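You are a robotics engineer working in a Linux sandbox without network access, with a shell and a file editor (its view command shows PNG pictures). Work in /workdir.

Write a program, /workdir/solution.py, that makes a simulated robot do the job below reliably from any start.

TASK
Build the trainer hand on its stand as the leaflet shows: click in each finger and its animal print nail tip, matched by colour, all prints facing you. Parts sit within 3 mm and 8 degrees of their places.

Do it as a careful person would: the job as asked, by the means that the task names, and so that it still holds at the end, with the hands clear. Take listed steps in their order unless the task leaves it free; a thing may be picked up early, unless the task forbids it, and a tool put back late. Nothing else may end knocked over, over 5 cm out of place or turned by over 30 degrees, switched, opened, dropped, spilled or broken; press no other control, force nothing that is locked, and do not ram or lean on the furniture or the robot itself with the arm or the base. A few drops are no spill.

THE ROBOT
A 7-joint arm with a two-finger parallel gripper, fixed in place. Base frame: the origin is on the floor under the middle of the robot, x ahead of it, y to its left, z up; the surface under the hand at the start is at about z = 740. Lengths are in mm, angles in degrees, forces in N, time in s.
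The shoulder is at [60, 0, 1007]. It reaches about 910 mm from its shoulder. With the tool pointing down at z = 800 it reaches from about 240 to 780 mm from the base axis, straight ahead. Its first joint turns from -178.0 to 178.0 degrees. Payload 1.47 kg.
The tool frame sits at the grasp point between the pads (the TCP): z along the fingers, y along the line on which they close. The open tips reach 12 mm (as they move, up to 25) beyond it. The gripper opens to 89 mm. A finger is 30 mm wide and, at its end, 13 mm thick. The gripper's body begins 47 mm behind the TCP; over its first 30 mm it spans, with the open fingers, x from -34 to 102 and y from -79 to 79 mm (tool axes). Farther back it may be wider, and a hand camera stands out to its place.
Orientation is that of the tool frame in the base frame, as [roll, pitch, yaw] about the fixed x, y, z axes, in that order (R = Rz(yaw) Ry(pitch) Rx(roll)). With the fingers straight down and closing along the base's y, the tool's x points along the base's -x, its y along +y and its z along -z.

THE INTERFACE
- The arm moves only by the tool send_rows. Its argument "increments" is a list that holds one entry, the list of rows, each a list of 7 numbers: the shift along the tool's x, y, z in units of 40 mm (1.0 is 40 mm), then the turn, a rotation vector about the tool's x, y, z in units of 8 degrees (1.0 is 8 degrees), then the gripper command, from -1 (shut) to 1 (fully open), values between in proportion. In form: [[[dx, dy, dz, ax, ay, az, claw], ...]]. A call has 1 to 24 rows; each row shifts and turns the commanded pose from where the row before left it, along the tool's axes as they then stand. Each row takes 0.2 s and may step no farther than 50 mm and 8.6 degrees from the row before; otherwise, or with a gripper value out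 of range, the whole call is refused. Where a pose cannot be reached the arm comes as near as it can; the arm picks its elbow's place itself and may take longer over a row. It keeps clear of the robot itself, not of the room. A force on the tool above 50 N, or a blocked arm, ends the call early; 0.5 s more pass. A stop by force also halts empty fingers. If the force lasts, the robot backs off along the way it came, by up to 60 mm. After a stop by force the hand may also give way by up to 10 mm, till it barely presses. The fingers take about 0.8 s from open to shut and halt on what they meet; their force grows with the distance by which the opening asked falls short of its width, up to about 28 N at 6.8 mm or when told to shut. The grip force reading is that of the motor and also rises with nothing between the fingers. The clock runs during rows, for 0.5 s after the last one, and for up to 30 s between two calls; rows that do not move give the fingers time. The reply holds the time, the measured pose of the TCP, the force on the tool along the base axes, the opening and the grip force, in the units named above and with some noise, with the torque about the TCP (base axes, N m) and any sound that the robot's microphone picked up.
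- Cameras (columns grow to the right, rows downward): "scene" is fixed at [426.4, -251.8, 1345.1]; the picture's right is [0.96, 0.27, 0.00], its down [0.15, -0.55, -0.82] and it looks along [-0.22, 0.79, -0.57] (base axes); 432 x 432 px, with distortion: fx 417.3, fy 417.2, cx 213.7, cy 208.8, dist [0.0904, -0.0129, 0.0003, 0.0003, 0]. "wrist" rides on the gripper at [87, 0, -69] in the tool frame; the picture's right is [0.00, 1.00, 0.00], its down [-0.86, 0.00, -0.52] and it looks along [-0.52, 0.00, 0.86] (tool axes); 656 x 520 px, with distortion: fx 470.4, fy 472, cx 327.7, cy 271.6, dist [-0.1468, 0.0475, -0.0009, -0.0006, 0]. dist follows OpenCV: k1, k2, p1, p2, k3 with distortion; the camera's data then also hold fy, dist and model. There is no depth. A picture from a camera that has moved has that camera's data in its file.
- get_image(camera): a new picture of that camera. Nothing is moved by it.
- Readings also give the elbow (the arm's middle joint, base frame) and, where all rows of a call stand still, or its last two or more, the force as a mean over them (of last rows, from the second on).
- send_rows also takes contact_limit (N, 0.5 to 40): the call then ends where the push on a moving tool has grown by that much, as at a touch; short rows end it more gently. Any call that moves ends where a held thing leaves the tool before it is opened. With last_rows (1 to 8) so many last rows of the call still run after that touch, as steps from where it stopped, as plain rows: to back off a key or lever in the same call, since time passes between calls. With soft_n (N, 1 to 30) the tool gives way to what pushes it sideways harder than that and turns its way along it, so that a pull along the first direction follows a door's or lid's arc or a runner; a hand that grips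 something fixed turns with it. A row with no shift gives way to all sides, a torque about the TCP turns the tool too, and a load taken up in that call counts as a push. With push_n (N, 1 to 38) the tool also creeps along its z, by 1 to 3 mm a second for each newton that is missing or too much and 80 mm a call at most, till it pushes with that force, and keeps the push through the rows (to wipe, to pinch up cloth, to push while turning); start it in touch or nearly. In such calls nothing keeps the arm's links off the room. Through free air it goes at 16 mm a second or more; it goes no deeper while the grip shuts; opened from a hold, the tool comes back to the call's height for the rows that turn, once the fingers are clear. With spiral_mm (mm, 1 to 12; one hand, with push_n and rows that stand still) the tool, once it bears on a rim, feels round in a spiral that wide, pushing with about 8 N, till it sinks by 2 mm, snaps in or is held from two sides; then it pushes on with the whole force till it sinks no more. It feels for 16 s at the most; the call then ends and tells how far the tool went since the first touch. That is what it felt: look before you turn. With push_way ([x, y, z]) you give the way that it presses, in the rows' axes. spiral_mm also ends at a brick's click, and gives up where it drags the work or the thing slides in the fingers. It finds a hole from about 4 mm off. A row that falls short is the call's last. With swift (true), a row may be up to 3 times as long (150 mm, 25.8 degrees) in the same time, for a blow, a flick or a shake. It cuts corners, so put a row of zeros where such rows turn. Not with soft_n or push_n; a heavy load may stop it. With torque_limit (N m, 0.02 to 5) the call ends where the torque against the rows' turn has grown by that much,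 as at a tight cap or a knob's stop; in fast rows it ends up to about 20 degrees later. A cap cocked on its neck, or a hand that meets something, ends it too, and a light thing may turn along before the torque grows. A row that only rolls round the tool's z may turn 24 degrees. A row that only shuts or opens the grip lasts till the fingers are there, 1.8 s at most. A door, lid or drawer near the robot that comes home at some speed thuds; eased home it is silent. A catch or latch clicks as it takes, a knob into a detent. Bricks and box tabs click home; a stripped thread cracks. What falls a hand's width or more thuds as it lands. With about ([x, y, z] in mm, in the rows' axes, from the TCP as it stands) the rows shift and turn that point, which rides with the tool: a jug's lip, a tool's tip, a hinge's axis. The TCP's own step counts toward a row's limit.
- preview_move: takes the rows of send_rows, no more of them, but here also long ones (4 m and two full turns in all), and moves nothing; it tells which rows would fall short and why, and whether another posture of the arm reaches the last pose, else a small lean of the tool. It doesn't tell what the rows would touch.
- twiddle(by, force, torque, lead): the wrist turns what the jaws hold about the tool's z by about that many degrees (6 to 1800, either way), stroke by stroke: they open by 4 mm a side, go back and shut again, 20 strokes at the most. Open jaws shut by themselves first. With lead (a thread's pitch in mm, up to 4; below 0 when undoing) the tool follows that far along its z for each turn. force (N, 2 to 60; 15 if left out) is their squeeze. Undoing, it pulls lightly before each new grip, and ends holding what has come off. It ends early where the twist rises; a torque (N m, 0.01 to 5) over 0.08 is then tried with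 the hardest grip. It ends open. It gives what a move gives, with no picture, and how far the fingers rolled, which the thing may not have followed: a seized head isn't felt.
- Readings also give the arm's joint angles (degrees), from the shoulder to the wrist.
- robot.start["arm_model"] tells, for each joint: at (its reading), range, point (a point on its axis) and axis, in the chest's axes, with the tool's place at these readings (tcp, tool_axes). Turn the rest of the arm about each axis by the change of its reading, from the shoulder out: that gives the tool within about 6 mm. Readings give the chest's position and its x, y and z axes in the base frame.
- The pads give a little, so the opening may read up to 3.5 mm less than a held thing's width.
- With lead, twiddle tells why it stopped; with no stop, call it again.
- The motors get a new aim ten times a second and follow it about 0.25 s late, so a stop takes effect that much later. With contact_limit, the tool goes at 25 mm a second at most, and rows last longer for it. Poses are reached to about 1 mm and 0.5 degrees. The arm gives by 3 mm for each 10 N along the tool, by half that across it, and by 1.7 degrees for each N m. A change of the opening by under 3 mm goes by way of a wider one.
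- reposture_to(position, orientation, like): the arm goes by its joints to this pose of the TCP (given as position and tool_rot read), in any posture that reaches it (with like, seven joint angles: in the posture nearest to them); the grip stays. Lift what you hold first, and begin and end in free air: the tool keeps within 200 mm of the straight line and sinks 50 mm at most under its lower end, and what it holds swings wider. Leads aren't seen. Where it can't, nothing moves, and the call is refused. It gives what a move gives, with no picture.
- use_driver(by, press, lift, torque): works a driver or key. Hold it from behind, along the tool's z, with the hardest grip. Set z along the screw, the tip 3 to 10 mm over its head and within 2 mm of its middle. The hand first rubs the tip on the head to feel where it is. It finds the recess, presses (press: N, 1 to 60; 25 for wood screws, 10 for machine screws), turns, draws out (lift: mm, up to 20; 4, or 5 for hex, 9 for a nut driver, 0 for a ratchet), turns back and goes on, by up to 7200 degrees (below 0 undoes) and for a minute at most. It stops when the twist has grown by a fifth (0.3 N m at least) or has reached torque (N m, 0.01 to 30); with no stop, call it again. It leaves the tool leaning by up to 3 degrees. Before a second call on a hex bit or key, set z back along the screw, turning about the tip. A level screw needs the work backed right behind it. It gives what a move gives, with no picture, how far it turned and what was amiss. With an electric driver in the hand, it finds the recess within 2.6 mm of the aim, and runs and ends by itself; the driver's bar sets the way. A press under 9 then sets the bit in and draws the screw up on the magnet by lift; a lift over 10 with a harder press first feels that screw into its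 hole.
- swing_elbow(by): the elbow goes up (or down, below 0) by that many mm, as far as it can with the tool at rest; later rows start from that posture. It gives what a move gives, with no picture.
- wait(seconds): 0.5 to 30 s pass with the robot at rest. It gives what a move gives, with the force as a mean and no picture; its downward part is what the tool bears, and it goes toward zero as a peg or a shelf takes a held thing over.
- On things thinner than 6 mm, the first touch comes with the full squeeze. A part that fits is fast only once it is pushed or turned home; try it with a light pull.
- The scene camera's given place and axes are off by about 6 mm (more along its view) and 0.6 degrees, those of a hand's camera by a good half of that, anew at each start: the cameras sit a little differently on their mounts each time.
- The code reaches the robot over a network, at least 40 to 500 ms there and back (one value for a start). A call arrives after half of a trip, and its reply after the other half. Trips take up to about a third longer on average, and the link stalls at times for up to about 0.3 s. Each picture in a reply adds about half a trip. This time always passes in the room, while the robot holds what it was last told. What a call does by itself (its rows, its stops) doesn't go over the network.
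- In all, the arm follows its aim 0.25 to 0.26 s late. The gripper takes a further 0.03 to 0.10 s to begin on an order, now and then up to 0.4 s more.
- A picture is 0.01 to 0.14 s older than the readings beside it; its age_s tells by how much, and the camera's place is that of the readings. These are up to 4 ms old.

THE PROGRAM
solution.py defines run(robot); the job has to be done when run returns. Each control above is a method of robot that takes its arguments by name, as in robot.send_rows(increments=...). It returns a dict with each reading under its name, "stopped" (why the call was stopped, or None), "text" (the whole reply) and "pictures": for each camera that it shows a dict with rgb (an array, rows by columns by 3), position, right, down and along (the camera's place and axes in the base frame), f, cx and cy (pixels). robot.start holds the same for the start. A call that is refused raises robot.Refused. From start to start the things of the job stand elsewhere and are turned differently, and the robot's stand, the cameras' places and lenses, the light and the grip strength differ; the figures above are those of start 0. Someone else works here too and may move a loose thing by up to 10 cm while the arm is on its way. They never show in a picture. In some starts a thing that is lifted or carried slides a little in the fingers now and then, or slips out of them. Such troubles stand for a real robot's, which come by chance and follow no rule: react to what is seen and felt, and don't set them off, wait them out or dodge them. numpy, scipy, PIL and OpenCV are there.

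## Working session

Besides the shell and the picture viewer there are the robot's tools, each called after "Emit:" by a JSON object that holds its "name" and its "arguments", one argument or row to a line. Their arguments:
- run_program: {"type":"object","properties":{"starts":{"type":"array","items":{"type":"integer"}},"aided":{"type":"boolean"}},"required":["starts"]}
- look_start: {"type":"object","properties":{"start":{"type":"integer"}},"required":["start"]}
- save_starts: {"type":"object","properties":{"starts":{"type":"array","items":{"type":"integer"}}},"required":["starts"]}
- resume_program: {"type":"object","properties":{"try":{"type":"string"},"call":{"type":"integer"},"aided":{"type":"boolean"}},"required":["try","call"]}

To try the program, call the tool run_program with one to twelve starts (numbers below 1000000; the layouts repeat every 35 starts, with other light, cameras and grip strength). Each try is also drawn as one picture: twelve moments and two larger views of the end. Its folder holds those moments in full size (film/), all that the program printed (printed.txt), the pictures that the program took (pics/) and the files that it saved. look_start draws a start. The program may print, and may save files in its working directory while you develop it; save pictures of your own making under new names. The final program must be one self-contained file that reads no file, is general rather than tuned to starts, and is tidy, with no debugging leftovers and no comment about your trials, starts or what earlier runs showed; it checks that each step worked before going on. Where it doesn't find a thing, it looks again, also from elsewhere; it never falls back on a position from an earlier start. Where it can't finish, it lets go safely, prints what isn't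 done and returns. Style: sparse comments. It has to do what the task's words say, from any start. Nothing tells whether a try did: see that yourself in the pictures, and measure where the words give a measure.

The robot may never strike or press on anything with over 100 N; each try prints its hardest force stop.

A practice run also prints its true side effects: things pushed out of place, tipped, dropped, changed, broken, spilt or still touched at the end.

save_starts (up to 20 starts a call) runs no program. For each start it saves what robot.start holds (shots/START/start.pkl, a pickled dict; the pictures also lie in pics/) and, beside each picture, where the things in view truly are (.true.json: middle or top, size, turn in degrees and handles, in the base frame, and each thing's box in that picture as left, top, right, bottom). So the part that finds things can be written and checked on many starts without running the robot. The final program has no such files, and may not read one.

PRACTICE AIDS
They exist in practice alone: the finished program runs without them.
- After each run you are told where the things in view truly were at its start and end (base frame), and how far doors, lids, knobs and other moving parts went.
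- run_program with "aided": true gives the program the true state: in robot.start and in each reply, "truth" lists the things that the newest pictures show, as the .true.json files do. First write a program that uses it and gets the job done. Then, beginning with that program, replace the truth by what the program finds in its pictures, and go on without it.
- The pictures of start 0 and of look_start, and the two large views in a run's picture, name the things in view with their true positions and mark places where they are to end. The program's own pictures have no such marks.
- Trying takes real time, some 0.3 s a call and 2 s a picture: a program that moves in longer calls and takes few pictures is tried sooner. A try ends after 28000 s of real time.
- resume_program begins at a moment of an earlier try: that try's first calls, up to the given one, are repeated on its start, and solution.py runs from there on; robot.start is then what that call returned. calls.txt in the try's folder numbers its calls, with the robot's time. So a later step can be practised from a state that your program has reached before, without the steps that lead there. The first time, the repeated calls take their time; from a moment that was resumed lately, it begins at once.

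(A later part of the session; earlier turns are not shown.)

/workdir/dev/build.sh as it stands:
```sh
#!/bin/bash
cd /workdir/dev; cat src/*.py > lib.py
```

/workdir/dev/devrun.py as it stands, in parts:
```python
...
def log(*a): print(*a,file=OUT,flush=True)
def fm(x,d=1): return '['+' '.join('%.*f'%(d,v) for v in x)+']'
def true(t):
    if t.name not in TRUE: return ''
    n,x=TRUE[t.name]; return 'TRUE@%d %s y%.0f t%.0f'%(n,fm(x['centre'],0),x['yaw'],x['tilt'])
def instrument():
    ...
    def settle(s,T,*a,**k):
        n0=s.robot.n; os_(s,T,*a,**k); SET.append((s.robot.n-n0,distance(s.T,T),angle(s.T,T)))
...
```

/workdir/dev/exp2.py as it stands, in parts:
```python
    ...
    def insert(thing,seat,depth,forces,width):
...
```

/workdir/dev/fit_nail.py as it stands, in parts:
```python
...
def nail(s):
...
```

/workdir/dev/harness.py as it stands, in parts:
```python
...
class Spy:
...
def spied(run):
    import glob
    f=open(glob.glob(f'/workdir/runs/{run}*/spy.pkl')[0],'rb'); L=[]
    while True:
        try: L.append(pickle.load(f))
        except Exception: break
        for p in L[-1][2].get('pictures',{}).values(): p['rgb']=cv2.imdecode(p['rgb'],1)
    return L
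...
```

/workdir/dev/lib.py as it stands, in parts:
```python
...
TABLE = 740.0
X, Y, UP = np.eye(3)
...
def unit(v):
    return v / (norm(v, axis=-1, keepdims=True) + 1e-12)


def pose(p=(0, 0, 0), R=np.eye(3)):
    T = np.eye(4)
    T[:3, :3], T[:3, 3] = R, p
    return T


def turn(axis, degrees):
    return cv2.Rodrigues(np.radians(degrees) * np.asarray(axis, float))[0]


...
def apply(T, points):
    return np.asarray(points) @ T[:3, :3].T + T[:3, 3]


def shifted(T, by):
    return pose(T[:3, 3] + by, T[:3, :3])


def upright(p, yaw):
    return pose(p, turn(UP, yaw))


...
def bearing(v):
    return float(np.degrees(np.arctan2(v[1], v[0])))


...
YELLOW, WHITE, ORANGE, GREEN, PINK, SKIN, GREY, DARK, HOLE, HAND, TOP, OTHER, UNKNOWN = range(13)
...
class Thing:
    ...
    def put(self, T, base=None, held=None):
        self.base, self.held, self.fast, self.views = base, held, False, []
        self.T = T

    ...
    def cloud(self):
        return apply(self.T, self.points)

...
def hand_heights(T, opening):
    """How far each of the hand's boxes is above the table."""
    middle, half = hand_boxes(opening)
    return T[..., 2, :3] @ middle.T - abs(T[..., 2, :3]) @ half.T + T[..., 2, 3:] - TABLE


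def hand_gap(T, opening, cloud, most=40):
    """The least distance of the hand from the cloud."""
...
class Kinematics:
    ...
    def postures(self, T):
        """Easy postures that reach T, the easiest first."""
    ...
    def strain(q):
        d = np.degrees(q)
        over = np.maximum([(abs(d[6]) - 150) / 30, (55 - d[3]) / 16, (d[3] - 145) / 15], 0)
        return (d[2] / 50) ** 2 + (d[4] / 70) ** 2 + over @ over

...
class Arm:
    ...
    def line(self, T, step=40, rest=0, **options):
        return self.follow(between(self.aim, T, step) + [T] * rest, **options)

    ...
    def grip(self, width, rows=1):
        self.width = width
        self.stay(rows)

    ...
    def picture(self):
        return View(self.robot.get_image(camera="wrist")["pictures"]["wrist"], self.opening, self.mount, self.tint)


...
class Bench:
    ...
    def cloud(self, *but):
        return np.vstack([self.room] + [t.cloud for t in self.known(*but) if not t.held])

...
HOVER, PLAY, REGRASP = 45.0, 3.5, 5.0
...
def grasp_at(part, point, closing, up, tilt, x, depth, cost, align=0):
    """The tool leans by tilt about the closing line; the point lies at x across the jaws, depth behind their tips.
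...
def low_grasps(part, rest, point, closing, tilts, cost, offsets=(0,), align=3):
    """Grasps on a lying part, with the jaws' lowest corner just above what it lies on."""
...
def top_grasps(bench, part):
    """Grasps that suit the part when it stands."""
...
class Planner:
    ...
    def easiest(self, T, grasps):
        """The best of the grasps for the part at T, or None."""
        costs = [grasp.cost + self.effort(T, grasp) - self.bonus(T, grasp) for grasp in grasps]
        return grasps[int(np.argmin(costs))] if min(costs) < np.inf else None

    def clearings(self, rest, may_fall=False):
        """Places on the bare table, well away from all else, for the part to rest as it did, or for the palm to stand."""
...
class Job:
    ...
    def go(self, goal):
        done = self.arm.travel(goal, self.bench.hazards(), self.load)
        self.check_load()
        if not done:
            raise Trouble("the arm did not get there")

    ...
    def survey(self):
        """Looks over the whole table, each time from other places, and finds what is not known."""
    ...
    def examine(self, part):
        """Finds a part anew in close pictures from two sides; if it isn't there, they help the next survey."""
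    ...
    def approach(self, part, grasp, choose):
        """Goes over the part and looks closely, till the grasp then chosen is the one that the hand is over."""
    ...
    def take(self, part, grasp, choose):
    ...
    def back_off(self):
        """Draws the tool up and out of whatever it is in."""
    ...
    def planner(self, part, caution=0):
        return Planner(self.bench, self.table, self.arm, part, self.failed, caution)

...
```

```bash
cd /workdir/dev/src; sed -n 320,600p g_job.py; cat ../harness.py; ls -la /workdir/runs | tail -5
```

```text
                for i, z in enumerate(np.arange(height, end, -0.35)):
                    fade = min((z - end) / 5, 1)
                    wiggled = spun(shifted(aside, heading(75 * i * way) * fade * depth / 10), twists[i * way % 10] * fade)
                    path += between(path[-1], self.over(base, wiggled, z))
                arm.follow(path[1:], contact_limit=8)
            self.check_load()
            if not depth - 6 < self.height(base, seat) < depth + 2.5:
                break
        if self.height(base, seat) > depth - 6:
            self.failed.append(self.tool)
            self.stale |= part is self.bench.palm
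            raise Trouble(f"the {part.name} did not go in")

    def peck_in(self, base, seat):
        """Finds the slot by light touches, since a nail tip that is held by its edges swivels when it is pushed."""
        arm = self.arm
        for y in (0, 1, -1, 2, -2, 0.5, -0.5, 3, -3):
            aside = shifted(seat, Y * y)
            arm.settle(self.over(base, aside, NAIL_TAB + 2), 0.4)
            arm.line(self.over(base, aside, 1), 0.7, contact_limit=1.8)
            self.check_load()
            if self.height(base, seat) < NAIL_TAB / 2:
                return
            arm.line(shifted(arm.aim, UP * 3), 3)
        raise Trouble(f"the {self.load.name} did not go in")

    def drag(self, part):
        """Draws a lying part that can't be gripped into the open, under the tips of the shut jaws."""
        arm, way = self.arm, self.planner(part).drag()
        if way is None:
            return False
        (tool, by), arm.width, self.part = way, 0, part
        self.tool = tool
        self.go(shifted(tool, UP * HOVER))
        self.head_for(tool)
        if arm.line(shifted(tool, UP * 8), 5, contact_limit=3):
            arm.settle(shifted(tool, UP * 5))
        if not arm.line(shifted(tool, -UP * 5), 0.7, contact_limit=1.5):
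            start, steps = arm.T, int(norm(by) / 8)
            for _ in range(steps):
                self.press(3, between(arm.aim, shifted(arm.aim, by / steps), 2))
                if arm.T[2, 3] < start[2, 3] - 6 or norm(arm.force[:2]) > 8:
                    break
            part.T = shifted(part.T, (arm.T - start)[:3, 3] * [1, 1, 0] / (1 + (part in self.fingers)))
        arm.line(shifted(arm.aim, UP * HOVER), 10)
        self.failed.append(tool)
        self.tool = None
        self.unsure.add(part)
        return True

    def press(self, force, path=None, **options):
        self.arm.follow(path or [self.arm.aim] * 4, push_n=force, push_way=(-self.arm.aim[2, :3]).tolist(), **options)

    def holds(self):
        """Whether the held part resists a light pull."""
        start = self.arm.aim
        held_back = not self.arm.line(shifted(start, UP * 6), 2, contact_limit=1.6)
        self.arm.line(start, 2, 1)
        return held_back

    def set_down(self, base, seat, clicks):
        """Lowers the held part onto the table or into the seat, where it may have to be pressed till it clicks."""
        arm, part, depth = self.arm, self.load, self.depth(base)
        arm.heard, free = "", arm.force[2] < 2.5

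        def snapped():
            return "snap" in arm.heard

        for below in (2, 6, 12):
            free = free and arm.line(self.over(base, seat, -below), 3, contact_limit=3) and not snapped()
        self.check_load()
        if free or self.height(base, seat) > depth + (10 if base else 15):
            self.stale = True
            raise Trouble(f"the {part.name} did not come down where it should")
        if base and self.height(base, seat) > 2.5 and not snapped():
            self.press(8, [arm.aim] * 8, **{"spiral_mm": 3} if self.height(base, seat) > depth - 2.5 else {})
        if clicks and not snapped():
            self.press(14)
        if arm.force[2] > 2.5:
            self.press(1)
        self.check_load()
        fast = clicks and (snapped() or (self.height(base, seat) < 2.5 and self.holds()))
        if base and not fast and (clicks or self.height(base, seat) > depth / 2):
            self.stale |= part is self.bench.palm
            raise Trouble(f"the {part.name} did not go in")
        self.leave(base, seat, fast)

    def leave(self, base, seat, fast):
        part, square, view = self.load, self.load.held.square, self.let_go(base, seat)
        part.fast = fast
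        if base is self.bench.tip_holder or (base is None and square and part is not self.bench.palm):
            self.unsure.add(part)
        else:
            self.confirm(part, view, base is None)

    def back_off(self):
        """Draws the tool up and out of whatever it is in."""
        arm = self.arm
        arm.take_aim()
        if arm.gap(arm.aim, arm.q, self.bench.cloud(), self.load) < 15 or arm.T[2, 3] < TABLE + 300:
            with suppress(Trouble):
                arm.line(shifted(arm.aim, UP * 30), 10)
                arm.line(arm.kin.drawn_in(shifted(arm.aim, UP * 20)), 20)
            arm.take_aim()

    # ------------------------------------------------------------ the steps

    def front(self):
        """The yaw at which the prints face the robot across the table's edge."""
        return self.table.yaw + wrap(bearing(self.bench.stand.T[:, 3]) - 90 - self.table.yaw) / 2

    def in_place(self, part):
        return self.bench.stand.fast or part.base is self.bench.stand if part is self.bench.palm else part.fast

    def planner(self, part, caution=0):
        return Planner(self.bench, self.table, self.arm, part, self.failed, caution)

    def moves(self, part, caution=0):
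        """The moves that bring the part home, or to its holder while its home is not ready."""
        bench = self.bench
        base, seat = bench.home(part)
        if part.T is None or (part is bench.palm and base.T is None):
            return []
        if part is bench.palm and abs(wrap(bearing(base.T[:, 0]) - self.front())) > 90:
            base.T = spun(base.T, 180)
        ready = part is bench.palm or (self.in_place(base) and base.T is not None)
        waiting = [] if part.base else bench.holes(part, (0, 180))
        goals = self.errands.get(part) or ([(base, base.T @ seat)] if ready else waiting)
        planner = self.planner(part, caution)
        if goals and part.base is base:
            grasp = planner.easiest(goals[0][1], [grasp for grasp in top_grasps(bench, part) if grasp.square])
            return [(grasp, *goals[0])] * bool(grasp)
        return planner.plan(goals, self.rest if part.held else part.T) if goals else []

    def step(self, parts):
        """Does the next thing towards fitting one of the parts; False if there is no way for any."""
        for part in parts:
            if part in self.unsure and part.T is not None and part.base is not self.bench.home(part)[0]:
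                self.examine(part)
                return True
            moves = self.moves(part)
            if moves:
                self.part, (grasp, base, T) = part, moves[0]
                self.setbacks[part] += 0.25
                self.place(base, T) if part.held else self.pick(part, grasp)
                return True
        return False

    def shut_in(self):
        """The fingers that could not be fetched once the palm is on its stand, or only by way of their holder."""
        bench = self.bench
        left = [finger for finger in self.fingers if finger.T is not None and not finger.fast]
        before = [(thing, thing.T, thing.base) for thing in [bench.palm] + left]
        bench.palm.put(upright(apply(bench.stand.T, UP * STAND_TOP), self.front()), bench.stand)
        for _ in range(len(left)):
            ways = ((finger, [base for _, base, _ in self.moves(finger, 1)]) for finger in left)
            finger = next((finger for finger, way in ways if way and bench.finger_holder not in way), None)
            if finger is None:
                break
            finger.put(bench.palm.T @ bench.home(finger)[1], bench.palm)
            left.remove(finger)
        for thing, T, base in before:
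            thing.put(T, base)
        return left

    def make_way(self, part):
        """Sends a finger that stands in the part's way to another hole; False if that doesn't help."""
        holder = self.bench.finger_holder
        for other in [finger for finger in self.fingers if finger.base is holder and finger is not part]:
            T = other.T
            for _, hole in self.bench.holes(other):
                other.T = hole
                helps, other.T = distance(hole, T) > 10 and self.moves(part), T
                if helps:
                    self.errands = {other: [(holder, hole), (holder, spun(hole, 180))]}
                    return self.step([other])
        return False

    def fetch_first(self):
        """Does the next thing towards standing the shut-in fingers in their holder; False if there is none."""
        self.errands, self.parked = {}, self.parked + 1
        return self.parked < 2 * TRIES and any(self.step([part]) or self.make_way(part) for part in self.shut_in())

    def face_front(self):
        """Turns the stand by the palm, which then goes back to the middle of its play on the peg."""
        arm, bench, stand, palm = self.arm, self.bench, self.bench.stand, self.bench.palm
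        self.part, planner = stand, self.planner(palm)
        by = wrap(self.front() - bearing(stand.T[:, 0]))

        def effort(grasp):
            outward = (spun(palm.T, by / 2) @ grasp.T)[:2, 0] @ unit(palm.T[:2, 3])
            return grasp.cost - 5 * outward + max(planner.effort(spun(palm.T, k * by), grasp) for k in (0, 0.5, 1))

        grasp = min(top_grasps(bench, palm), key=effort)
        if effort(grasp) == np.inf:
            raise Trouble("there is no room to turn the stand")
        self.take(palm, grasp, lambda: grasp)
        axis, start, over = pose(stand.T[:3, 3]), arm.aim, by + np.sign(by) * PEG_PLAY
        for yaws in (np.linspace(0, over, int(abs(over) / 5) + 2), np.linspace(over, by, 4)):
            if not arm.follow([spun(axis, yaw) @ inv(axis) @ start for yaw in np.r_[yaws, yaws[-1]]]):
                break
        stand.T = spun(stand.T, bearing((arm.T @ palm.T)[:, 0]) - bearing(stand.T[:, 0]))
        self.confirm(palm, self.let_go(*bench.home(palm)))

    def advance(self):
        """Does the next thing that is to be done; False when nothing is left that can be done."""
        bench, palm = self.bench, self.bench.palm
        todo = [[part for part in parts if not self.in_place(part) and self.setbacks[part] < TRIES
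                 and (part is palm or self.in_place(bench.home(part)[0]))] for parts in ([palm], self.fingers, self.nails)]
        parts = next((parts for parts in todo if parts), [])
        if self.stale:
            self.survey()
        elif self.load:
            if self.setbacks[self.load] >= TRIES or self.fumbles > 2 or not self.step([self.load]):
                self.put_down()
        elif bench.stand.T is None:
            self.setbacks[palm] += 2
            self.stale = True
            return self.setbacks[palm] < TRIES
        elif parts == [palm] and self.fetch_first():
            pass
        elif self.in_place(palm) and self.askew() and self.setbacks[bench.stand] < 3:
            self.face_front()
        elif not parts:
            if self.in_place(palm):
                self.part, self.arm.width = palm, OPEN
                self.check_hand()
            return False
        elif not self.step(parts):
            self.setbacks.update(parts * 2)
            if not any(self.free(part) for part in parts if part.T is not None and part.base is None):
                self.stale = True
                for part in parts:
                    bench.lose(part)
        return True

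    def free(self, part):
        """Tries to make a way for a part on the table that can't be gripped."""
        before = part.T
        if not part.views or norm(part.views[0].T[:3, 3] - part.middle) > 350:
            self.examine(part)
        return (not alike(before, part.T) and self.moves(part)) or (not part.standing and self.drag(part))

    def askew(self):
        built = any(finger.fast for finger in self.fingers)
        return abs(wrap(self.front() - bearing(self.bench.stand.T[:, 0]))) > (30 if built else 12)

    def put_down(self):
        """Puts the held part on a free place, or failing that, down where the arm is."""
        self.part = part = self.load
        self.setbacks[part] += 0.25
        planner = self.planner(part)
        places = [T for _, T in planner.clearings(self.rest, True)]
        efforts = [planner.effort(T, part.held, 0.1) + k // 12 for k, T in enumerate(places)]
        if min(efforts, default=np.inf) < np.inf and self.fumbles < 8 and self.setbacks[part] < 2 * TRIES:
            return self.place(None, places[int(np.argmin(efforts))])
        self.arm.line(shifted(self.arm.aim, UP * (TABLE - self.arm.aim[2, 3])), 10, contact_limit=3)
        self.let_go()
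        self.give_up_on(part, f"the {part.name} was put down where the arm was")

    def build(self):
        for _ in range(30 * TRIES):
            try:
                if not self.advance():
                    break
            except Trouble as trouble:
                print("Setback:", trouble)
                self.setbacks[self.part] += 1
                self.fumbles += 1
                self.failed += [self.tool] * (self.tool is not None)
                self.tool, self.errands = None, {}
                self.back_off()
            if self.setbacks[self.part] > 3 * TRIES:
                break
        self.back_off()
        left = [part.name for part in [self.bench.palm] + self.fingers + self.nails if not self.in_place(part)]
        print("Not fitted: " + ", ".join(left) if left else "The hand is built.")


def run(robot):
    Job(robot).build()
from lib import *
import pickle,time,sys
np.set_printoptions(suppress=True,precision=2,linewidth=200)
CAL=pickle.load(open('/workdir/dev/cal.pkl','rb'))
def truth_cloud(T,skip=()):
    C=[]
    for n,t in T.items():
        if any(s in n for s in skip): continue
        h=np.array(t['size'])/2
        if t['tilt']>30: h=h[[0,2,1]]
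        P=box_cloud(-h,h,8 if h.max()<150 else 20)
        if 'leaflet' in n: P=P[P[:,2]<(P[:,1]+h[1])/h[1]*h[2]*1.3-h[2]+15]
        C.append(P@turn(UP,t['yaw']).T+t['centre'])
    return np.vstack(C)
def down(p,yaw): return pose(p,turn(UP,yaw)@np.diag([1.,-1,-1]))
def overlay(view,things,others=()):
    im=(np.clip(view.rgb.astype(float)*1.5/255,0,1)**0.85*255).astype(np.uint8); im=cv2.resize(im,None,fx=2,fy=2,interpolation=cv2.INTER_CUBIC)
    for t in things:
        P,uv,n,_=outline(view,t,list(things)+list(others),4)
        for p in uv*2+.5: cv2.circle(im,(int(p[0]*16),int(p[1]*16)),14,(0,255,255),-1,cv2.LINE_AA,4)
    return im
def brief(A):
    r=A.reply; extra={k:v for k,v in r.items() if k not in('text','pictures','truth','clock','position','tool_rot','force','moment','opening','gripper_force','joint angles','elbow','chest position','chest axes','mean force','arm_model') and v is not None and not k.startswith('joints allow') and not k.startswith('stopped in') and not k.startswith('hardest') and not k.startswith('stops so')}
    extra={k[:40]:str(v)[:(45 if k=='stopped' and 'as much' in v else 200)] for k,v in extra.items()}
    return '%.0fs p%s f%s m%s o%.1f %s'%(r['clock'],r['position'],A.force.round(1),r['moment'],r['opening'],extra)
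TRUE={}
class Spy:
    def __init__(s,robot): s._r=robot; s.start=robot.start; s.Refused=robot.Refused; s.n=0; s.f=open('spy.pkl','wb'); s.dump(('start',{},robot.start))
    def dump(s,x):
        r=dict(x[2])
        if 'pictures' in r: r['pictures']={k:dict(p,rgb=cv2.imencode('.png',p['rgb'])[1]) for k,p in r['pictures'].items()}
        pickle.dump((x[0],x[1],r),s.f); s.f.flush()
    def __getattr__(s,n):
        def call(**kw):
            try: r=getattr(s._r,n)(**kw)
            except s.Refused as e: print('REFUSED',n,str(e)[:150]); raise
            s.n+=1; s.dump((n,kw,r)); TRUE.update({t['name'].replace('trainer ','').replace('hand ',''):(s.n,t) for t in r.get('truth') or []}); return r
        return call
def spied(run):
    import glob
    f=open(glob.glob(f'/workdir/runs/{run}*/spy.pkl')[0],'rb'); L=[]
    while True:
        try: L.append(pickle.load(f))
        except Exception: break
        for p in L[-1][2].get('pictures',{}).values(): p['rgb']=cv2.imdecode(p['rgb'],1)
    return L
def tool_of(r): return pose(r['position'],Rotation.from_euler('xyz',r['tool_rot'],degrees=True).as_matrix())
def views_of(run,mount=None):
    mount=np.eye(4) if mount is None else mount; V=[]; o=89; T={}; tint=np.zeros(3)
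    for n,kw,r in spied(run):
        o=r.get('opening',o)
        for t in r.get('truth',[]): T.setdefault(t['name'],t)
        if n=='get_image' and 'wrist' in r['pictures']: V.append(View(r['pictures']['wrist'],o,mount,tint))
    tint[:]=table_tint(V[:5])
    return V,T
def true_things(T):
    out=[]
    def add(n,mesh,Tm,c=None): t=Thing(n,mesh,c); t.T=Tm; out.append(t)
    for n,t in T.items():
        c=np.array(t['centre']); U=upright([*c[:2],740],t['yaw'])
        if n=='hand stand': add(n,stand_mesh(),U)
        if n=='trainer palm': add(n,palm_mesh(),U@pose([14.5,0,0]))
        if n=='finger holder': add(n,holder_mesh(FINGER_HOLDER),U)
        if n=='tip holder': add(n,holder_mesh(TIP_HOLDER),U)
        for i in range(5):
            if n=='trainer '+FINGER_NAMES[i]:
                m=finger_mesh(i); R=turn(UP,t['yaw'])@turn(X,t['tilt'])
                add(n,m,pose(c-R@(m.middle-[0,0,.6]),R),i)
            if n==PRINT_NAMES[i]+' nail tip': add(n,nail_mesh(i),shifted(U,UP*20),i)
    return out
class Done(BaseException): pass
class Replay:
    class Refused(Exception): pass
    def __init__(s,run,upto=10**9): s.L=spied(run); s.start=s.L[0][2]; s.n=0; s.upto=upto
    def __getattr__(s,n):
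        def call(**kw):
            s.n+=1
            if s.n>=min(len(s.L),s.upto+1): raise Done()
            assert s.L[s.n][0]==n,(s.n,n,s.L[s.n][0]); return s.L[s.n][2]
        return call
def state_of(J):
    return dict(things={t.name:(t.local,t.base and t.base.name,t.held,t.fast) for t in J.bench.things},table=J.table,room=J.bench.room.astype(np.float32),mount=J.arm.mount.copy(),tint=J.arm.tint,
        load=J.load and J.load.name,rest=J.rest,aim=J.arm.aim,width=J.arm.width,reply={k:v for k,v in J.arm.reply.items() if k not in('pictures','text','truth')},surveys=J.surveys,failed=J.failed)
def restore(J,S):
    by={t.name:t for t in J.bench.things}
    for n,(T,b,h,f) in S['things'].items(): t=by[n]; t.local,t.base,t.held,t.fast=T,by.get(b),h,f
    J.table,J.bench.room,J.arm.tint,J.load,J.rest,J.surveys=S['table'],S['room'],S['tint'],by.get(S['load']),S['rest'],S['surveys']
    J.failed=S.get('failed',[]); J.stale=False; J.arm.mount[:]=S['mount']; J.arm.read(S['reply']); J.arm.aim,J.arm.width=S['aim'],S['width']; return J
drwxr-xr-x  4 agent agent 12288 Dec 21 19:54 026_start141
drwxr-xr-x  4 agent agent 12288 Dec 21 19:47 026_start143
drwxr-xr-x  4 agent agent 12288 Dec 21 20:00 026_start145
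drwxr-xr-x  4 agent agent 12288 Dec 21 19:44 026_start146
drwxr-xr-x  4 agent agent 12288 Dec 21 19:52 026_start149
```

```bash
cd /workdir/dev; ./build.sh; cat > exp9.py <<'EOF'
import devrun
from devrun import *
def setup(robot):
    devrun.OUT=open('out.txt','w'); robot=Spy(robot); instrument(); return robot
def lay(J,nail,face=1):
    A,B=J.arm,J.bench
    pl=J.planner(nail); g=pl.easiest(nail.T,[g for g in top_grasps(B,nail) if g.cost==0])
    J.take(nail,g,lambda:g); A.line(shifted(A.aim,UP*HOVER),10)
    pl=J.planner(nail); spot=pl.clearings(nail.rests[0])[0][1]; p=apply(spot,nail.mesh.middle)
    best=None
    for yaw in range(0,360,30):
        T=upright([p[0],p[1],TABLE+9],yaw)@pose(R=turn(X,-30*face)); tool=T@inv(nail.T); q=A.kin.postures(tool)
        if q and hand_gap(tool,10,B.cloud())>20 and (best is None or A.kin.strain(q[0])<best[0]): best=A.kin.strain(q[0]),tool,T
    J.go(shifted(best[1],UP*40)); A.line(best[1],5); A.grip(14,2); J.load=None
    T=best[2]; nail.put(upright([p[0],p[1],TABLE],bearing(T[:,0]))@pose(R=turn(X,-90*face)))
    A.line(shifted(A.aim,UP*60),10); J.examine(nail)
def attempt(J,nail,name,way,z,tilt,mode):
    A,B=J.arm,J.bench; rest=nail.T; up=rest[2,:3]; level=unit(np.cross(up,UP))
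    closing=level if way=='w' else unit(UP-up*up[2])
    gs=low_grasps(nail,rest,UP*z,closing,(tilt,),0,align=0) if way=='w' else low_grasps(nail,rest,UP*z,closing,(tilt,-tilt),0,align=0)
    g=J.planner(nail).easiest(rest,gs)
    if g is None: log('RESULT',name,'infeasible',len(gs)); return
    J.approach(nail,g,lambda:g); face=nail.T[2,1]
    tool=nail.T@g.T; A.width=opening=g.width+12
    A.settle(shifted(tool,UP*30)); A.line(shifted(tool,UP*5),5,contact_limit=3); A.settle(shifted(tool,UP*4))
    hit=not A.line(shifted(tool,-UP*4),.7,contact_limit=1.5); z0=A.T[2,3]; h0=hand_heights(A.T,opening)[:2].min()
    if 'press' in mode: A.line(shifted(A.aim,-UP*mode['press']),1,1)
    if 'up' in mode: A.line(shifted(A.aim,UP*mode['up']),1,1)
    f0=A.force.copy(); z1=A.T[2,3]
    if 'soft' in mode: A.grip(g.width-mode['soft'],3)
    else: A.grip(0,2)
    o1,z2,f1=A.opening,A.T[2,3],A.force.copy(); low=A.aim
    A.line(shifted(A.aim,UP*25),5,1); o2=A.opening; A.picture()
    log('RESULT',name,'face%.1f'%face,'w%.1f'%g.width,'hit',hit,'h0 %.1f'%h0,'dz %.1f %.1f'%(z1-z0,z2-z0),'f',fm(f0),fm(f1),'open %.1f %.1f'%(o1,o2),true(nail))
    A.line(pose([*low[:2,3],z0+1],low[:3,:3]),5,contact_limit=3); A.grip(opening); A.line(shifted(A.aim,UP*HOVER),10)
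def run(robot):
    robot=setup(robot); J=Job(robot); J.survey(); nail=J.bench.nails[ORANGE]; lay(J,nail)
    V=[('len0','l',11,0,{}),('len25','l',11,25,{}),('len45','l',11,45,{}),('w0','w',11,0,{}),('w0press3','w',11,0,dict(press=3)),('w0press6','w',11,0,dict(press=6)),
       ('w0soft2','w',11,0,dict(soft=2)),('w0soft2press2','w',11,0,dict(soft=2,press=2)),('w50press3','w',19.5,50,dict(press=3)),('w50press6','w',19.5,50,dict(press=6)),('w50soft2','w',19.5,50,dict(soft=2,press=1.5)),
       ('w50z23','w',23,50,{}),('w50z25','w',25,50,{}),('w50z15','w',15,50,dict(press=2)),('len0','l',11,0,dict(up=.6)),('len25','l',11,25,{}),('len35','l',11,35,{})]
    for v in V:
        try:
            if nail.T is None: J.survey(); J.examine(nail)
            attempt(J,nail,*v)
        except Trouble as e: log('RESULT',v[0],'trouble',e); J.back_off()
EOF
cat > ../solution.py <<'EOF'
import sys; sys.path.insert(0,'/workdir/dev')
from exp9 import run
EOF
/tmp/py -c "import exp9"
```

```text
(no output)
```

Emit:
{"name": "run_program", "arguments": {
  "starts": [0,3],
  "aided": true
}}

```text
start 0: the program crashed; ended at 241 s after 150 calls; force stops 0; side effects: none; picture: runs/027_start0/film.png
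truly, at the start (base frame, mm): hand stand middle [167.0, 460.0, 761.0], turned 116.0 degrees; trainer palm middle [74.0, 641.0, 802.0], turned 92.0 degrees; trainer thumb middle [270.0, 367.0, 750.0], turned 159.0 degrees; leopard nail tip middle [373.0, 235.0, 771.0], turned -69.0 degrees; trainer index finger middle [423.0, 571.0, 750.0], turned -68.0 degrees; zebra nail tip middle [334.0, 333.0, 771.0], turned -69.0 degrees; trainer middle finger middle [257.0, 645.0, 789.0], turned -45.0 degrees; tiger nail tip middle [385.0, 202.0, 771.0], turned -69.0 degrees; trainer ring finger middle [351.0, 551.0, 786.0], turned -45.0 degrees; snake nail tip middle [360.0, 268.0, 771.0], turned -69.0 degrees; trainer little finger middle [242.0, 559.0, 749.0], turned -121.0 degrees; cheetah nail tip middle [347.0, 300.0, 771.0], turned -69.0 degrees; finger holder middle [288.0, 614.0, 750.0], turned -45.0 degrees; tip holder middle [360.0, 268.0, 750.0], turned -69.0 degrees
truly, at the end (base frame, mm): hand stand middle [167.0, 460.0, 761.0], turned 116.0 degrees; trainer palm middle [74.0, 641.0, 802.0], turned 92.0 degrees; trainer thumb middle [270.0, 367.0, 750.0], turned 159.0 degrees; leopard nail tip middle [372.0, 234.0, 771.0], turned -69.0 degrees; trainer index finger middle [423.0, 571.0, 750.0], turned -68.0 degrees; zebra nail tip middle [334.0, 333.0, 771.0], turned -69.0 degrees; tiger nail tip middle [309.0, 463.0, 742.0], turned -102.0 degrees; trainer ring finger middle [351.0, 551.0, 786.0], turned -45.0 degrees; snake nail tip middle [359.0, 267.0, 771.0], turned -69.0 degrees; trainer little finger middle [242.0, 559.0, 749.0], turned -121.0 degrees; cheetah nail tip middle [347.0, 300.0, 771.0], turned -69.0 degrees; finger holder middle [288.0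, 614.0, 750.0], turned -45.0 degrees; tip holder middle [360.0, 267.0, 750.0], turned -69.0 degrees; trainer hand leaflet middle [521.0, 716.0, 873.0], turned -46.0 degrees; tower lid middle [642.0, 246.0, 747.0], turned 135.0 degrees; purple stacking jar middle [578.0, 168.0, 756.0], turned 135.0 degrees
Traceback (most recent call last):
  File "/workdir/dev/exp9.py", line 44, in run
    attempt(J,nail,*v)
    ~~~~~~~^^^^^^^^^^^
  File "/workdir/dev/exp9.py", line 21, in attempt
    g=J.planner(nail).easiest(rest,gs)
  File "/workdir/dev/lib.py", line 1363, in easiest
    return grasps[int(np.argmin(costs))] if min(costs) < np.inf else None
                                            ~~~^^^^^^^
ValueError: min() iterable argument is empty

start 3: the program crashed; ended at 125 s after 71 calls; force stops 0; side effects: none; picture: runs/027_start3/film.png
truly, at the start (base frame, mm): hand stand middle [332.0, 391.0, 761.0], turned -121.0 degrees; trainer palm middle [232.0, 564.0, 802.0], turned -54.0 degrees; trainer thumb middle [563.0, 357.0, 750.0], turned 66.0 degrees; leopard nail tip middle [467.0, 161.0, 771.0], turned -34.0 degrees; trainer index finger middle [533.0, 493.0, 750.0], turned -45.0 degrees; trainer middle finger middle [363.0, 539.0, 789.0], turned -45.0 degrees; tiger nail tip middle [497.0, 141.0, 771.0], turned -34.0 degrees; trainer ring finger middle [457.0, 445.0, 786.0], turned -45.0 degrees; snake nail tip middle [438.0, 181.0, 771.0], turned -34.0 degrees; trainer little finger middle [452.0, 577.0, 749.0], turned -86.0 degrees; cheetah nail tip middle [409.0, 201.0, 771.0], turned -34.0 degrees; tip holder middle [439.0, 181.0, 750.0], turned -34.0 degrees; purple stacking jar middle [684.0, 62.0, 756.0], turned 135.0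 degrees; tower lid middle [748.0, 140.0, 747.0], turned 135.0 degrees; finger holder middle [395.0, 508.0, 750.0], turned -45.0 degrees
truly, at the end (base frame, mm): hand stand middle [332.0, 391.0, 761.0], turned -121.0 degrees; trainer palm middle [232.0, 564.0, 802.0], turned -54.0 degrees; trainer thumb middle [563.0, 357.0, 750.0], turned 66.0 degrees; leopard nail tip middle [467.0, 161.0, 771.0], turned -35.0 degrees; trainer index finger middle [533.0, 493.0, 750.0], turned -45.0 degrees; zebra nail tip middle [380.0, 221.0, 771.0], turned -35.0 degrees; trainer middle finger middle [363.0, 539.0, 789.0], turned -45.0 degrees; tiger nail tip middle [171.0, 475.0, 742.0], turned 86.0 degrees; trainer ring finger middle [457.0, 445.0, 786.0], turned -45.0 degrees; snake nail tip middle [438.0, 181.0, 771.0], turned -35.0 degrees; trainer little finger middle [452.0, 577.0, 749.0], turned -86.0 degrees; cheetah nail tip middle [409.0, 201.0, 771.0], turned -35.0 degrees; finger holder middle [395.0, 508.0, 750.0], turned -45.0 degrees; tip holder middle [438.0, 181.0, 750.0], turned -35.0 degrees
Traceback (most recent call last):
  File "/workdir/dev/exp9.py", line 44, in run
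    attempt(J,nail,*v)
    ~~~~~~~^^^^^^^^^^^
  File "/workdir/dev/exp9.py", line 21, in attempt
    g=J.planner(nail).easiest(rest,gs)
  File "/workdir/dev/lib.py", line 1363, in easiest
    return grasps[int(np.argmin(costs))] if min(costs) < np.inf else None
                                            ~~~^^^^^^^
ValueError: min() iterable argument is empty
```

```bash
cd /workdir/runs; for r in 027_start0 027_start3; do grep -E "RESULT|locate tiger" $r/out.txt | cut -c1-220; done
```

```text
   locate tiger nail tip ('[386 202 771]', -71, '[-0.00 -0.00 1.00]', 'tip holder') TRUE@17 [385 202 771] y-69 t0
   locate tiger nail tip ('[358 441 741]', -104, '[-0.04 -1.00 0.04]', None) TRUE@34 [358 441 742] y-105 t89
RESULT len0 face-1.0 w36.1 hit True h0 -0.1 dz 0.0 2.9 f [0.9 -0.9 1.5] [0.7 -0.6 3.8] open 0.0 0.0 TRUE@44 [342 446 742] y-106 t89
RESULT len25 trouble the tiger nail tip is not where it was
   locate tiger nail tip False TRUE@68 [321 449 742] y-103 t89
   locate tiger nail tip ('[320 450 741]', -103, '[-0.20 -0.98 -0.01]', None) TRUE@68 [321 449 742] y-103 t89
   locate tiger nail tip ('[321 450 741]', -103, '[-0.10 -0.99 0.01]', None) TRUE@74 [321 449 742] y-103 t89
RESULT len45 face-1.0 w36.1 hit True h0 -0.2 dz 0.0 0.6 f [-0.3 -0.1 0.4] [0.3 0.0 1.1] open 28.8 28.8 TRUE@86 [317 451 766] y-102 t89
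RESULT w0 face-1.0 w13.4 hit True h0 0.0 dz 0.0 2.0 f [-0.1 -0.3 -0.4] [-0.2 -0.2 2.9] open 0.1 0.1 TRUE@102 [317 451 742] y-101 t89
RESULT w0press3 face-1.0 w12.3 hit True h0 0.1 dz -0.2 1.7 f [-0.7 -2.1 5.6] [-0.6 -1.5 8.0] open 0.0 0.0 TRUE@116 [316 455 742] y-103 t89
RESULT w0press6 face-1.0 w12.6 hit True h0 -0.0 dz -0.6 0.7 f [-2.4 -4.1 11.2] [-1.7 -4.4 13.3] open 0.0 0.0 TRUE@131 [316 461 742] y-103 t89
RESULT w0soft2 infeasible 2
RESULT w0soft2press2 infeasible 2
RESULT w50press3 infeasible 2
RESULT w50press6 infeasible 2
RESULT w50soft2 infeasible 2
RESULT w50z23 infeasible 2
RESULT w50z25 infeasible 2
RESULT w50z15 infeasible 2
RESULT len0 face-1.0 w36.1 hit True h0 0.0 dz 1.0 1.7 f [0.6 0.0 -0.7] [0.1 0.6 1.4] open 0.0 0.0 TRUE@147 [310 463 742] y-102 t89
   locate tiger nail tip ('[497 142 771]', -36, '[0.00 -0.00 1.00]', 'tip holder') TRUE@16 [497 141 771] y-34 t0
   locate tiger nail tip ('[172 477 741]', 86, '[0.05 -1.00 -0.02]', None) TRUE@36 [172 476 742] y86 t89
RESULT len0 face-1.0 w36.1 hit True h0 -0.1 dz 0.0 1.5 f [-0.1 -0.3 0.3] [0.7 -0.1 2.0] open 35.2 35.2 TRUE@48 [173 475 765] y86 t89
RESULT len25 face-1.0 w36.1 hit True h0 -0.2 dz 0.0 1.4 f [-0.4 0.2 0.1] [-0.6 -0.1 2.5] open 35.5 35.5 TRUE@68 [171 475 766] y86 t90
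```

```bash
cd /workdir/dev; cat > /tmp/q1.py <<'EOF'
from harness import *
for run in ('027_start0','027_start3'):
    L=spied(run)
    for i,(n,kw,r) in enumerate(L):
        if n=='get_image' and i>36:
            for t in r['truth']:
                if 'tiger' in t['name']: print(i,{k:v for k,v in t.items() if k not in('name','box')})
b=Bench(); n=b.nails[0]
for r in n.rests: print(r, apply(r,[[0,0,-7],[0,-1.3,29]]))
EOF
/tmp/py /tmp/q1.py; cat /tmp/om; ls ../runs/027_start0/pics | head -50
```

```text
37 {'centre': [358.0, 441.0, 742.0], 'size': [14.0, 4.0, 36.0], 'yaw': -105.0, 'tilt': 89, 'foot_top_z': [740.0, 744.0]}
44 {'centre': [342.0, 446.0, 742.0], 'size': [14.0, 4.0, 36.0], 'yaw': -106.0, 'tilt': 89, 'foot_top_z': [740.0, 744.0]}
49 {'centre': [321.0, 449.0, 742.0], 'size': [14.0, 4.0, 36.0], 'yaw': -103.0, 'tilt': 89, 'foot_top_z': [740.0, 744.0]}
55 {'centre': [321.0, 449.0, 742.0], 'size': [14.0, 4.0, 36.0], 'yaw': -103.0, 'tilt': 89, 'foot_top_z': [740.0, 744.0]}
57 {'centre': [321.0, 449.0, 742.0], 'size': [14.0, 4.0, 36.0], 'yaw': -103.0, 'tilt': 89, 'foot_top_z': [740.0, 744.0]}
59 {'centre': [321.0, 449.0, 742.0], 'size': [14.0, 4.0, 36.0], 'yaw': -103.0, 'tilt': 89, 'foot_top_z': [740.0, 744.0]}
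61 {'centre': [321.0, 449.0, 742.0], 'size': [14.0, 4.0, 36.0], 'yaw': -103.0, 'tilt': 89, 'foot_top_z': [740.0, 744.0]}
63 {'centre': [321.0, 449.0, 742.0], 'size': [14.0, 4.0, 36.0], 'yaw': -103.0, 'tilt': 89, 'foot_top_z': [740.0, 744.0]}
65 {'centre': [321.0, 449.0, 742.0], 'size': [14.0, 4.0, 36.0], 'yaw': -103.0, 'tilt': 89, 'foot_top_z': [740.0, 744.0]}
68 {'centre': [321.0, 449.0, 742.0], 'size': [14.0, 4.0, 36.0], 'yaw': -103.0, 'tilt': 89, 'foot_top_z': [740.0, 744.0]}
71 {'centre': [321.0, 449.0, 742.0], 'size': [14.0, 4.0, 36.0], 'yaw': -103.0, 'tilt': 89, 'foot_top_z': [740.0, 744.0]}
74 {'centre': [321.0, 449.0, 742.0], 'size': [14.0, 4.0, 36.0], 'yaw': -103.0, 'tilt': 89, 'foot_top_z': [740.0, 744.0]}
79 {'centre': [321.0, 449.0, 742.0], 'size': [14.0, 4.0, 36.0], 'yaw': -103.0, 'tilt': 89, 'foot_top_z': [740.0, 744.0]}
86 {'centre': [317.0, 451.0, 766.0], 'size': [14.0, 4.0, 36.0], 'yaw': -102.0, 'tilt': 89, 'foot_top_z': [764.0, 768.0]}
94 {'centre': [316.0, 450.0, 742.0], 'size': [14.0, 4.0, 36.0], 'yaw': -102.0, 'tilt': 89, 'foot_top_z': [740.0, 744.0]}
102 {'centre': [317.0, 451.0, 742.0], 'size': [14.0, 4.0, 36.0], 'yaw': -101.0, 'tilt': 89, 'foot_top_z': [740.0, 744.0]}
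107 {'centre': [317.0, 452.0, 742.0], 'size': [14.0, 4.0, 36.0], 'yaw': -101.0, 'tilt': 89, 'foot_top_z': [740.0, 744.0]}
116 {'centre': [316.0, 455.0, 742.0], 'size': [14.0, 4.0, 36.0], 'yaw': -103.0, 'tilt': 89, 'foot_top_z': [740.0, 744.0]}
121 {'centre': [317.0, 460.0, 742.0], 'size': [14.0, 4.0, 36.0], 'yaw': -104.0, 'tilt': 89, 'foot_top_z': [740.0, 744.0]}
131 {'centre': [316.0, 461.0, 742.0], 'size': [14.0, 4.0, 36.0], 'yaw': -103.0, 'tilt': 89, 'foot_top_z': [740.0, 744.0]}
137 {'centre': [317.0, 462.0, 742.0], 'size': [14.0, 4.0, 36.0], 'yaw': -103.0, 'tilt': 89, 'foot_top_z': [740.0, 744.0]}
139 {'centre': [317.0, 462.0, 742.0], 'size': [14.0, 4.0, 36.0], 'yaw': -103.0, 'tilt': 89, 'foot_top_z': [740.0, 744.0]}
147 {'centre': [310.0, 463.0, 742.0], 'size': [14.0, 4.0, 36.0], 'yaw': -102.0, 'tilt': 89, 'foot_top_z': [740.0, 744.0]}
40 {'centre': [172.0, 476.0, 742.0], 'size': [14.0, 4.0, 36.0], 'yaw': 86.0, 'tilt': 89, 'foot_top_z': [740.0, 744.0]}
48 {'centre': [173.0, 475.0, 765.0], 'size': [14.0, 4.0, 36.0], 'yaw': 86.0, 'tilt': 89, 'foot_top_z': [763.0, 767.0]}
53 {'centre': [172.0, 474.0, 742.0], 'size': [14.0, 4.0, 36.0], 'yaw': 86.0, 'tilt': 89, 'foot_top_z': [740.0, 744.0]}
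68 {'centre': [171.0, 475.0, 766.0], 'size': [14.0, 4.0, 36.0], 'yaw': 86.0, 'tilt': 90, 'foot_top_z': [764.0, 768.0]}
[[ 1.    0.    0.    0.  ]
 [ 0.    0.   -1.    0.  ]
 [ 0.    1.    0.    1.94]
 [ 0.    0.    0.    1.  ]] [[  0.     7.     1.94]
 [  0.   -29.     0.64]]
[[-1.   -0.    0.    0.  ]
 [ 0.   -0.   -1.    0.  ]
 [ 0.   -1.    0.    1.98]
 [ 0.    0.    0.    1.  ]] [[  0.     7.     1.98]
 [  0.   -29.     3.28]]
#!/bin/bash
# om cols run:n run:n ...
/tmp/py - "$@" <<'P'
import cv2,sys,numpy as np
c=int(sys.argv[1]); ims=[]
for a in sys.argv[2:]:
    r,ns=a.split(':')
    for n in ns.split(','):
        im=cv2.imread('/workdir/runs/%s/o%03d.jpg'%(r,int(n))); im=cv2.resize(im,(1600//c if c>3 else 520,)*2,interpolation=cv2.INTER_AREA)
        cv2.putText(im,r[-3:]+' '+n,(5,20),0,.6,(255,255,255),2); ims.append(im)
while len(ims)%c: ims.append(ims[0]*0)
cv2.imwrite('/tmp/m.jpg',np.vstack([np.hstack(ims[i:i+c]) for i in range(0,len(ims),c)]))
P
000_scene.json
000_scene.png
000_wrist.json
000_wrist.png
005_wrist.json
005_wrist.png
007_wrist.json
007_wrist.png
010_wrist.json
010_wrist.png
012_wrist.json
012_wrist.png
014_wrist.json
014_wrist.png
017_wrist.json
017_wrist.png
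020_wrist.json
020_wrist.png
024_wrist.json
024_wrist.png
038_wrist.json
038_wrist.png
042_wrist.json
042_wrist.png
045_wrist.json
045_wrist.png
054_wrist.json
054_wrist.png
060_wrist.json
060_wrist.png
067_wrist.json
067_wrist.png
070_wrist.json
070_wrist.png
072_wrist.json
072_wrist.png
075_wrist.json
075_wrist.png
077_wrist.json
077_wrist.png
080_wrist.json
080_wrist.png
083_wrist.json
083_wrist.png
087_wrist.json
087_wrist.png
090_wrist.json
090_wrist.png
096_wrist.json
096_wrist.png
```

```bash
cd /workdir/dev; cat > exp10.py <<'EOF'
from exp9 import *
def fromtruth(J,nail):
    t=TRUE[nail.name][1]; T=upright([*t['centre'][:2],TABLE],t['yaw']+180)@nail.rests[1]
    nail.put(shifted(T,(np.array(t['centre'])-apply(T,nail.mesh.middle))*[1,1,0]))
def attempt(J,nail,way,z,tilt,mode):
    A,B=J.arm,J.bench; fromtruth(J,nail); rest=nail.T; up=rest[2,:3]; level=unit(np.cross(up,UP)); name='%s z%d t%d %s'%(way,z,tilt,mode)
    closing=level if way=='w' else unit(UP-up*up[2]); gs=[]
    for side,t in product((1,-1),(tilt,-tilt) if way=='l' else (tilt,)):
        g=grasp_at(nail,UP*z,side*closing,up,t,-np.sign(t)*mode.get('x',13),1,0)
        tool=rest@g.T
        if way=='l':
            piv=pose(nail.middle); tool=piv@pose(R=turn(np.cross(UP,-rest[:3,2]),mode.get('roll',0)))@inv(piv)@tool
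        g.T=inv(rest)@shifted(tool,-UP*hand_heights(tool,g.width)[:2].min()); g.touch=True; gs.append(g)
    g=J.planner(nail).easiest(rest,gs)
    if g is None: log('RESULT',name,'infeasible',len(gs)); return
    tool=nail.T@g.T; A.width=opening=g.width+8; J.go(shifted(tool,UP*20))
    A.settle(shifted(tool,UP*4))
    hit=not A.line(shifted(tool,-UP*4),.7,contact_limit=1.5); z0=A.T[2,3]; h0=hand_heights(A.T,opening)[:2].min()
    if 'press' in mode: A.line(shifted(A.aim,-UP*mode['press']),1,1)
    f0=A.force.copy(); z1=A.T[2,3]
    if 'soft' in mode: A.grip(g.width-mode['soft'],3)
    else: A.grip(0,2)
    o1,z2,f1=A.opening,A.T[2,3],A.force.copy(); low=A.aim
    A.line(shifted(A.aim,UP*25),5,1); o2=A.opening; A.picture()
    log('RESULT',name,'UP' if TRUE[nail.name][1]['centre'][2]>750 else '--','w%.1f'%g.width,'hit',hit,'h0 %.1f'%h0,'dz %.1f %.1f'%(z1-z0,z2-z0),'f',fm(f0),fm(f1),'open %.1f %.1f g%.0f'%(o1,o2,A.reply['gripper_force']),true(nail))
    if TRUE[nail.name][1]['centre'][2]>750:
        back=(J.home-np.array(TRUE[nail.name][1]['centre']))*[1,1,0]; A.line(shifted(A.aim,back),10)
        A.line(pose([*A.aim[:2,3],z0+1],low[:3,:3]),5,contact_limit=3); A.grip(opening); A.line(shifted(A.aim,UP*30),10); A.picture()
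def run(robot):
    robot=setup(robot); J=Job(robot); J.survey(); nail=J.bench.nails[ORANGE]; lay(J,nail); J.home=nail.middle
    V=[('l',11,t,m) for t in (0,30,45) for m in (dict(roll=1.5,soft=2.5),dict(roll=1.5,soft=2.5,press=1.5),dict(roll=1.5),dict(roll=1.5,press=1.5),dict(soft=2.5),dict(soft=4),{})]
    V+=[('w',z,t,dict(m)) for z,t in ((11,0),(19,50),(23,50)) for m in (dict(soft=1.5),dict(soft=3,press=1.5))]
    for v in V:
        try: attempt(J,nail,*v)
        except Trouble as e: log('RESULT',v,'trouble',e); J.back_off()
EOF
cat > ../solution.py <<'EOF'
import sys; sys.path.insert(0,'/workdir/dev')
from exp10 import run
EOF
/tmp/py -c "import exp10"
```

```text
(no output)
```

Emit:
{"name": "run_program", "arguments": {
  "starts": [0,3],
  "aided": true
}}

```text
start 0: the program ran to its end; ended at 456 s after 326 calls; force stops 1, the hardest at 50 N; side effects: none; picture: runs/028_start0/film.png
truly, at the start (base frame, mm): hand stand middle [167.0, 460.0, 761.0], turned 116.0 degrees; trainer palm middle [74.0, 641.0, 802.0], turned 92.0 degrees; trainer thumb middle [270.0, 367.0, 750.0], turned 159.0 degrees; leopard nail tip middle [373.0, 235.0, 771.0], turned -69.0 degrees; trainer index finger middle [423.0, 571.0, 750.0], turned -68.0 degrees; zebra nail tip middle [334.0, 333.0, 771.0], turned -69.0 degrees; trainer middle finger middle [257.0, 645.0, 789.0], turned -45.0 degrees; tiger nail tip middle [385.0, 202.0, 771.0], turned -69.0 degrees; trainer ring finger middle [351.0, 551.0, 786.0], turned -45.0 degrees; snake nail tip middle [360.0, 268.0, 771.0], turned -69.0 degrees; trainer little finger middle [242.0, 559.0, 749.0], turned -121.0 degrees; cheetah nail tip middle [347.0, 300.0, 771.0], turned -69.0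 degrees; finger holder middle [288.0, 614.0, 750.0], turned -45.0 degrees; tip holder middle [360.0, 268.0, 750.0], turned -69.0 degrees
truly, at the end (base frame, mm): hand stand middle [167.0, 460.0, 761.0], turned 116.0 degrees; trainer palm middle [74.0, 641.0, 802.0], turned 92.0 degrees; trainer thumb middle [270.0, 367.0, 750.0], turned 159.0 degrees; leopard nail tip middle [372.0, 234.0, 771.0], turned -69.0 degrees; trainer index finger middle [423.0, 571.0, 750.0], turned -68.0 degrees; zebra nail tip middle [334.0, 333.0, 771.0], turned -69.0 degrees; trainer middle finger middle [257.0, 645.0, 789.0], turned -45.0 degrees; tiger nail tip middle [348.0, 436.0, 742.0], turned -49.0 degrees; trainer ring finger middle [351.0, 551.0, 786.0], turned -45.0 degrees; snake nail tip middle [359.0, 267.0, 771.0], turned -69.0 degrees; cheetah nail tip middle [347.0, 300.0, 771.0], turned -69.0 degrees; tip holder middle [360.0, 267.0, 750.0], turned -69.0 degrees; finger holder middle [288.0, 614.0, 750.0], turned -45.0 degrees; trainer hand leaflet middle [521.0, 716.0, 873.0], turned -46.0 degrees; tower lid middle [642.0, 246.0, 747.0], turned 135.0 degrees; purple stacking jar middle [578.0, 168.0, 756.0], turned 135.0 degrees
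REFUSED reposture_to it found no way there; nothing moved

start 3: the program ran to its end; ended at 452 s after 342 calls; force stops 0; side effects: none; picture: runs/028_start3/film.png
truly, at the start (base frame, mm): hand stand middle [332.0, 391.0, 761.0], turned -121.0 degrees; trainer palm middle [232.0, 564.0, 802.0], turned -54.0 degrees; trainer thumb middle [563.0, 357.0, 750.0], turned 66.0 degrees; leopard nail tip middle [467.0, 161.0, 771.0], turned -34.0 degrees; trainer index finger middle [533.0, 493.0, 750.0], turned -45.0 degrees; trainer middle finger middle [363.0, 539.0, 789.0], turned -45.0 degrees; tiger nail tip middle [497.0, 141.0, 771.0], turned -34.0 degrees; trainer ring finger middle [457.0, 445.0, 786.0], turned -45.0 degrees; snake nail tip middle [438.0, 181.0, 771.0], turned -34.0 degrees; trainer little finger middle [452.0, 577.0, 749.0], turned -86.0 degrees; cheetah nail tip middle [409.0, 201.0, 771.0], turned -34.0 degrees; tip holder middle [439.0, 181.0, 750.0], turned -34.0 degrees; purple stacking jar middle [684.0, 62.0, 756.0], turned 135.0 degrees; tower lid middle [748.0, 140.0, 747.0], turned 135.0 degrees; finger holder middle [395.0, 508.0, 750.0], turned -45.0 degrees
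truly, at the end (base frame, mm): hand stand middle [332.0, 391.0, 761.0], turned -121.0 degrees; trainer palm middle [232.0, 564.0, 802.0], turned -54.0 degrees; trainer thumb middle [563.0, 357.0, 750.0], turned 66.0 degrees; leopard nail tip middle [467.0, 161.0, 771.0], turned -34.0 degrees; trainer index finger middle [533.0, 493.0, 750.0], turned -45.0 degrees; trainer middle finger middle [363.0, 539.0, 789.0], turned -45.0 degrees; tiger nail tip middle [176.0, 472.0, 742.0], turned 59.0 degrees; trainer ring finger middle [457.0, 445.0, 786.0], turned -45.0 degrees; snake nail tip middle [438.0, 181.0, 771.0], turned -34.0 degrees; trainer little finger middle [452.0, 577.0, 749.0], turned -86.0 degrees; cheetah nail tip middle [409.0, 201.0, 771.0], turned -34.0 degrees; finger holder middle [395.0, 508.0, 750.0], turned -45.0 degrees; tip holder middle [438.0, 181.0, 750.0], turned -34.0 degrees
```

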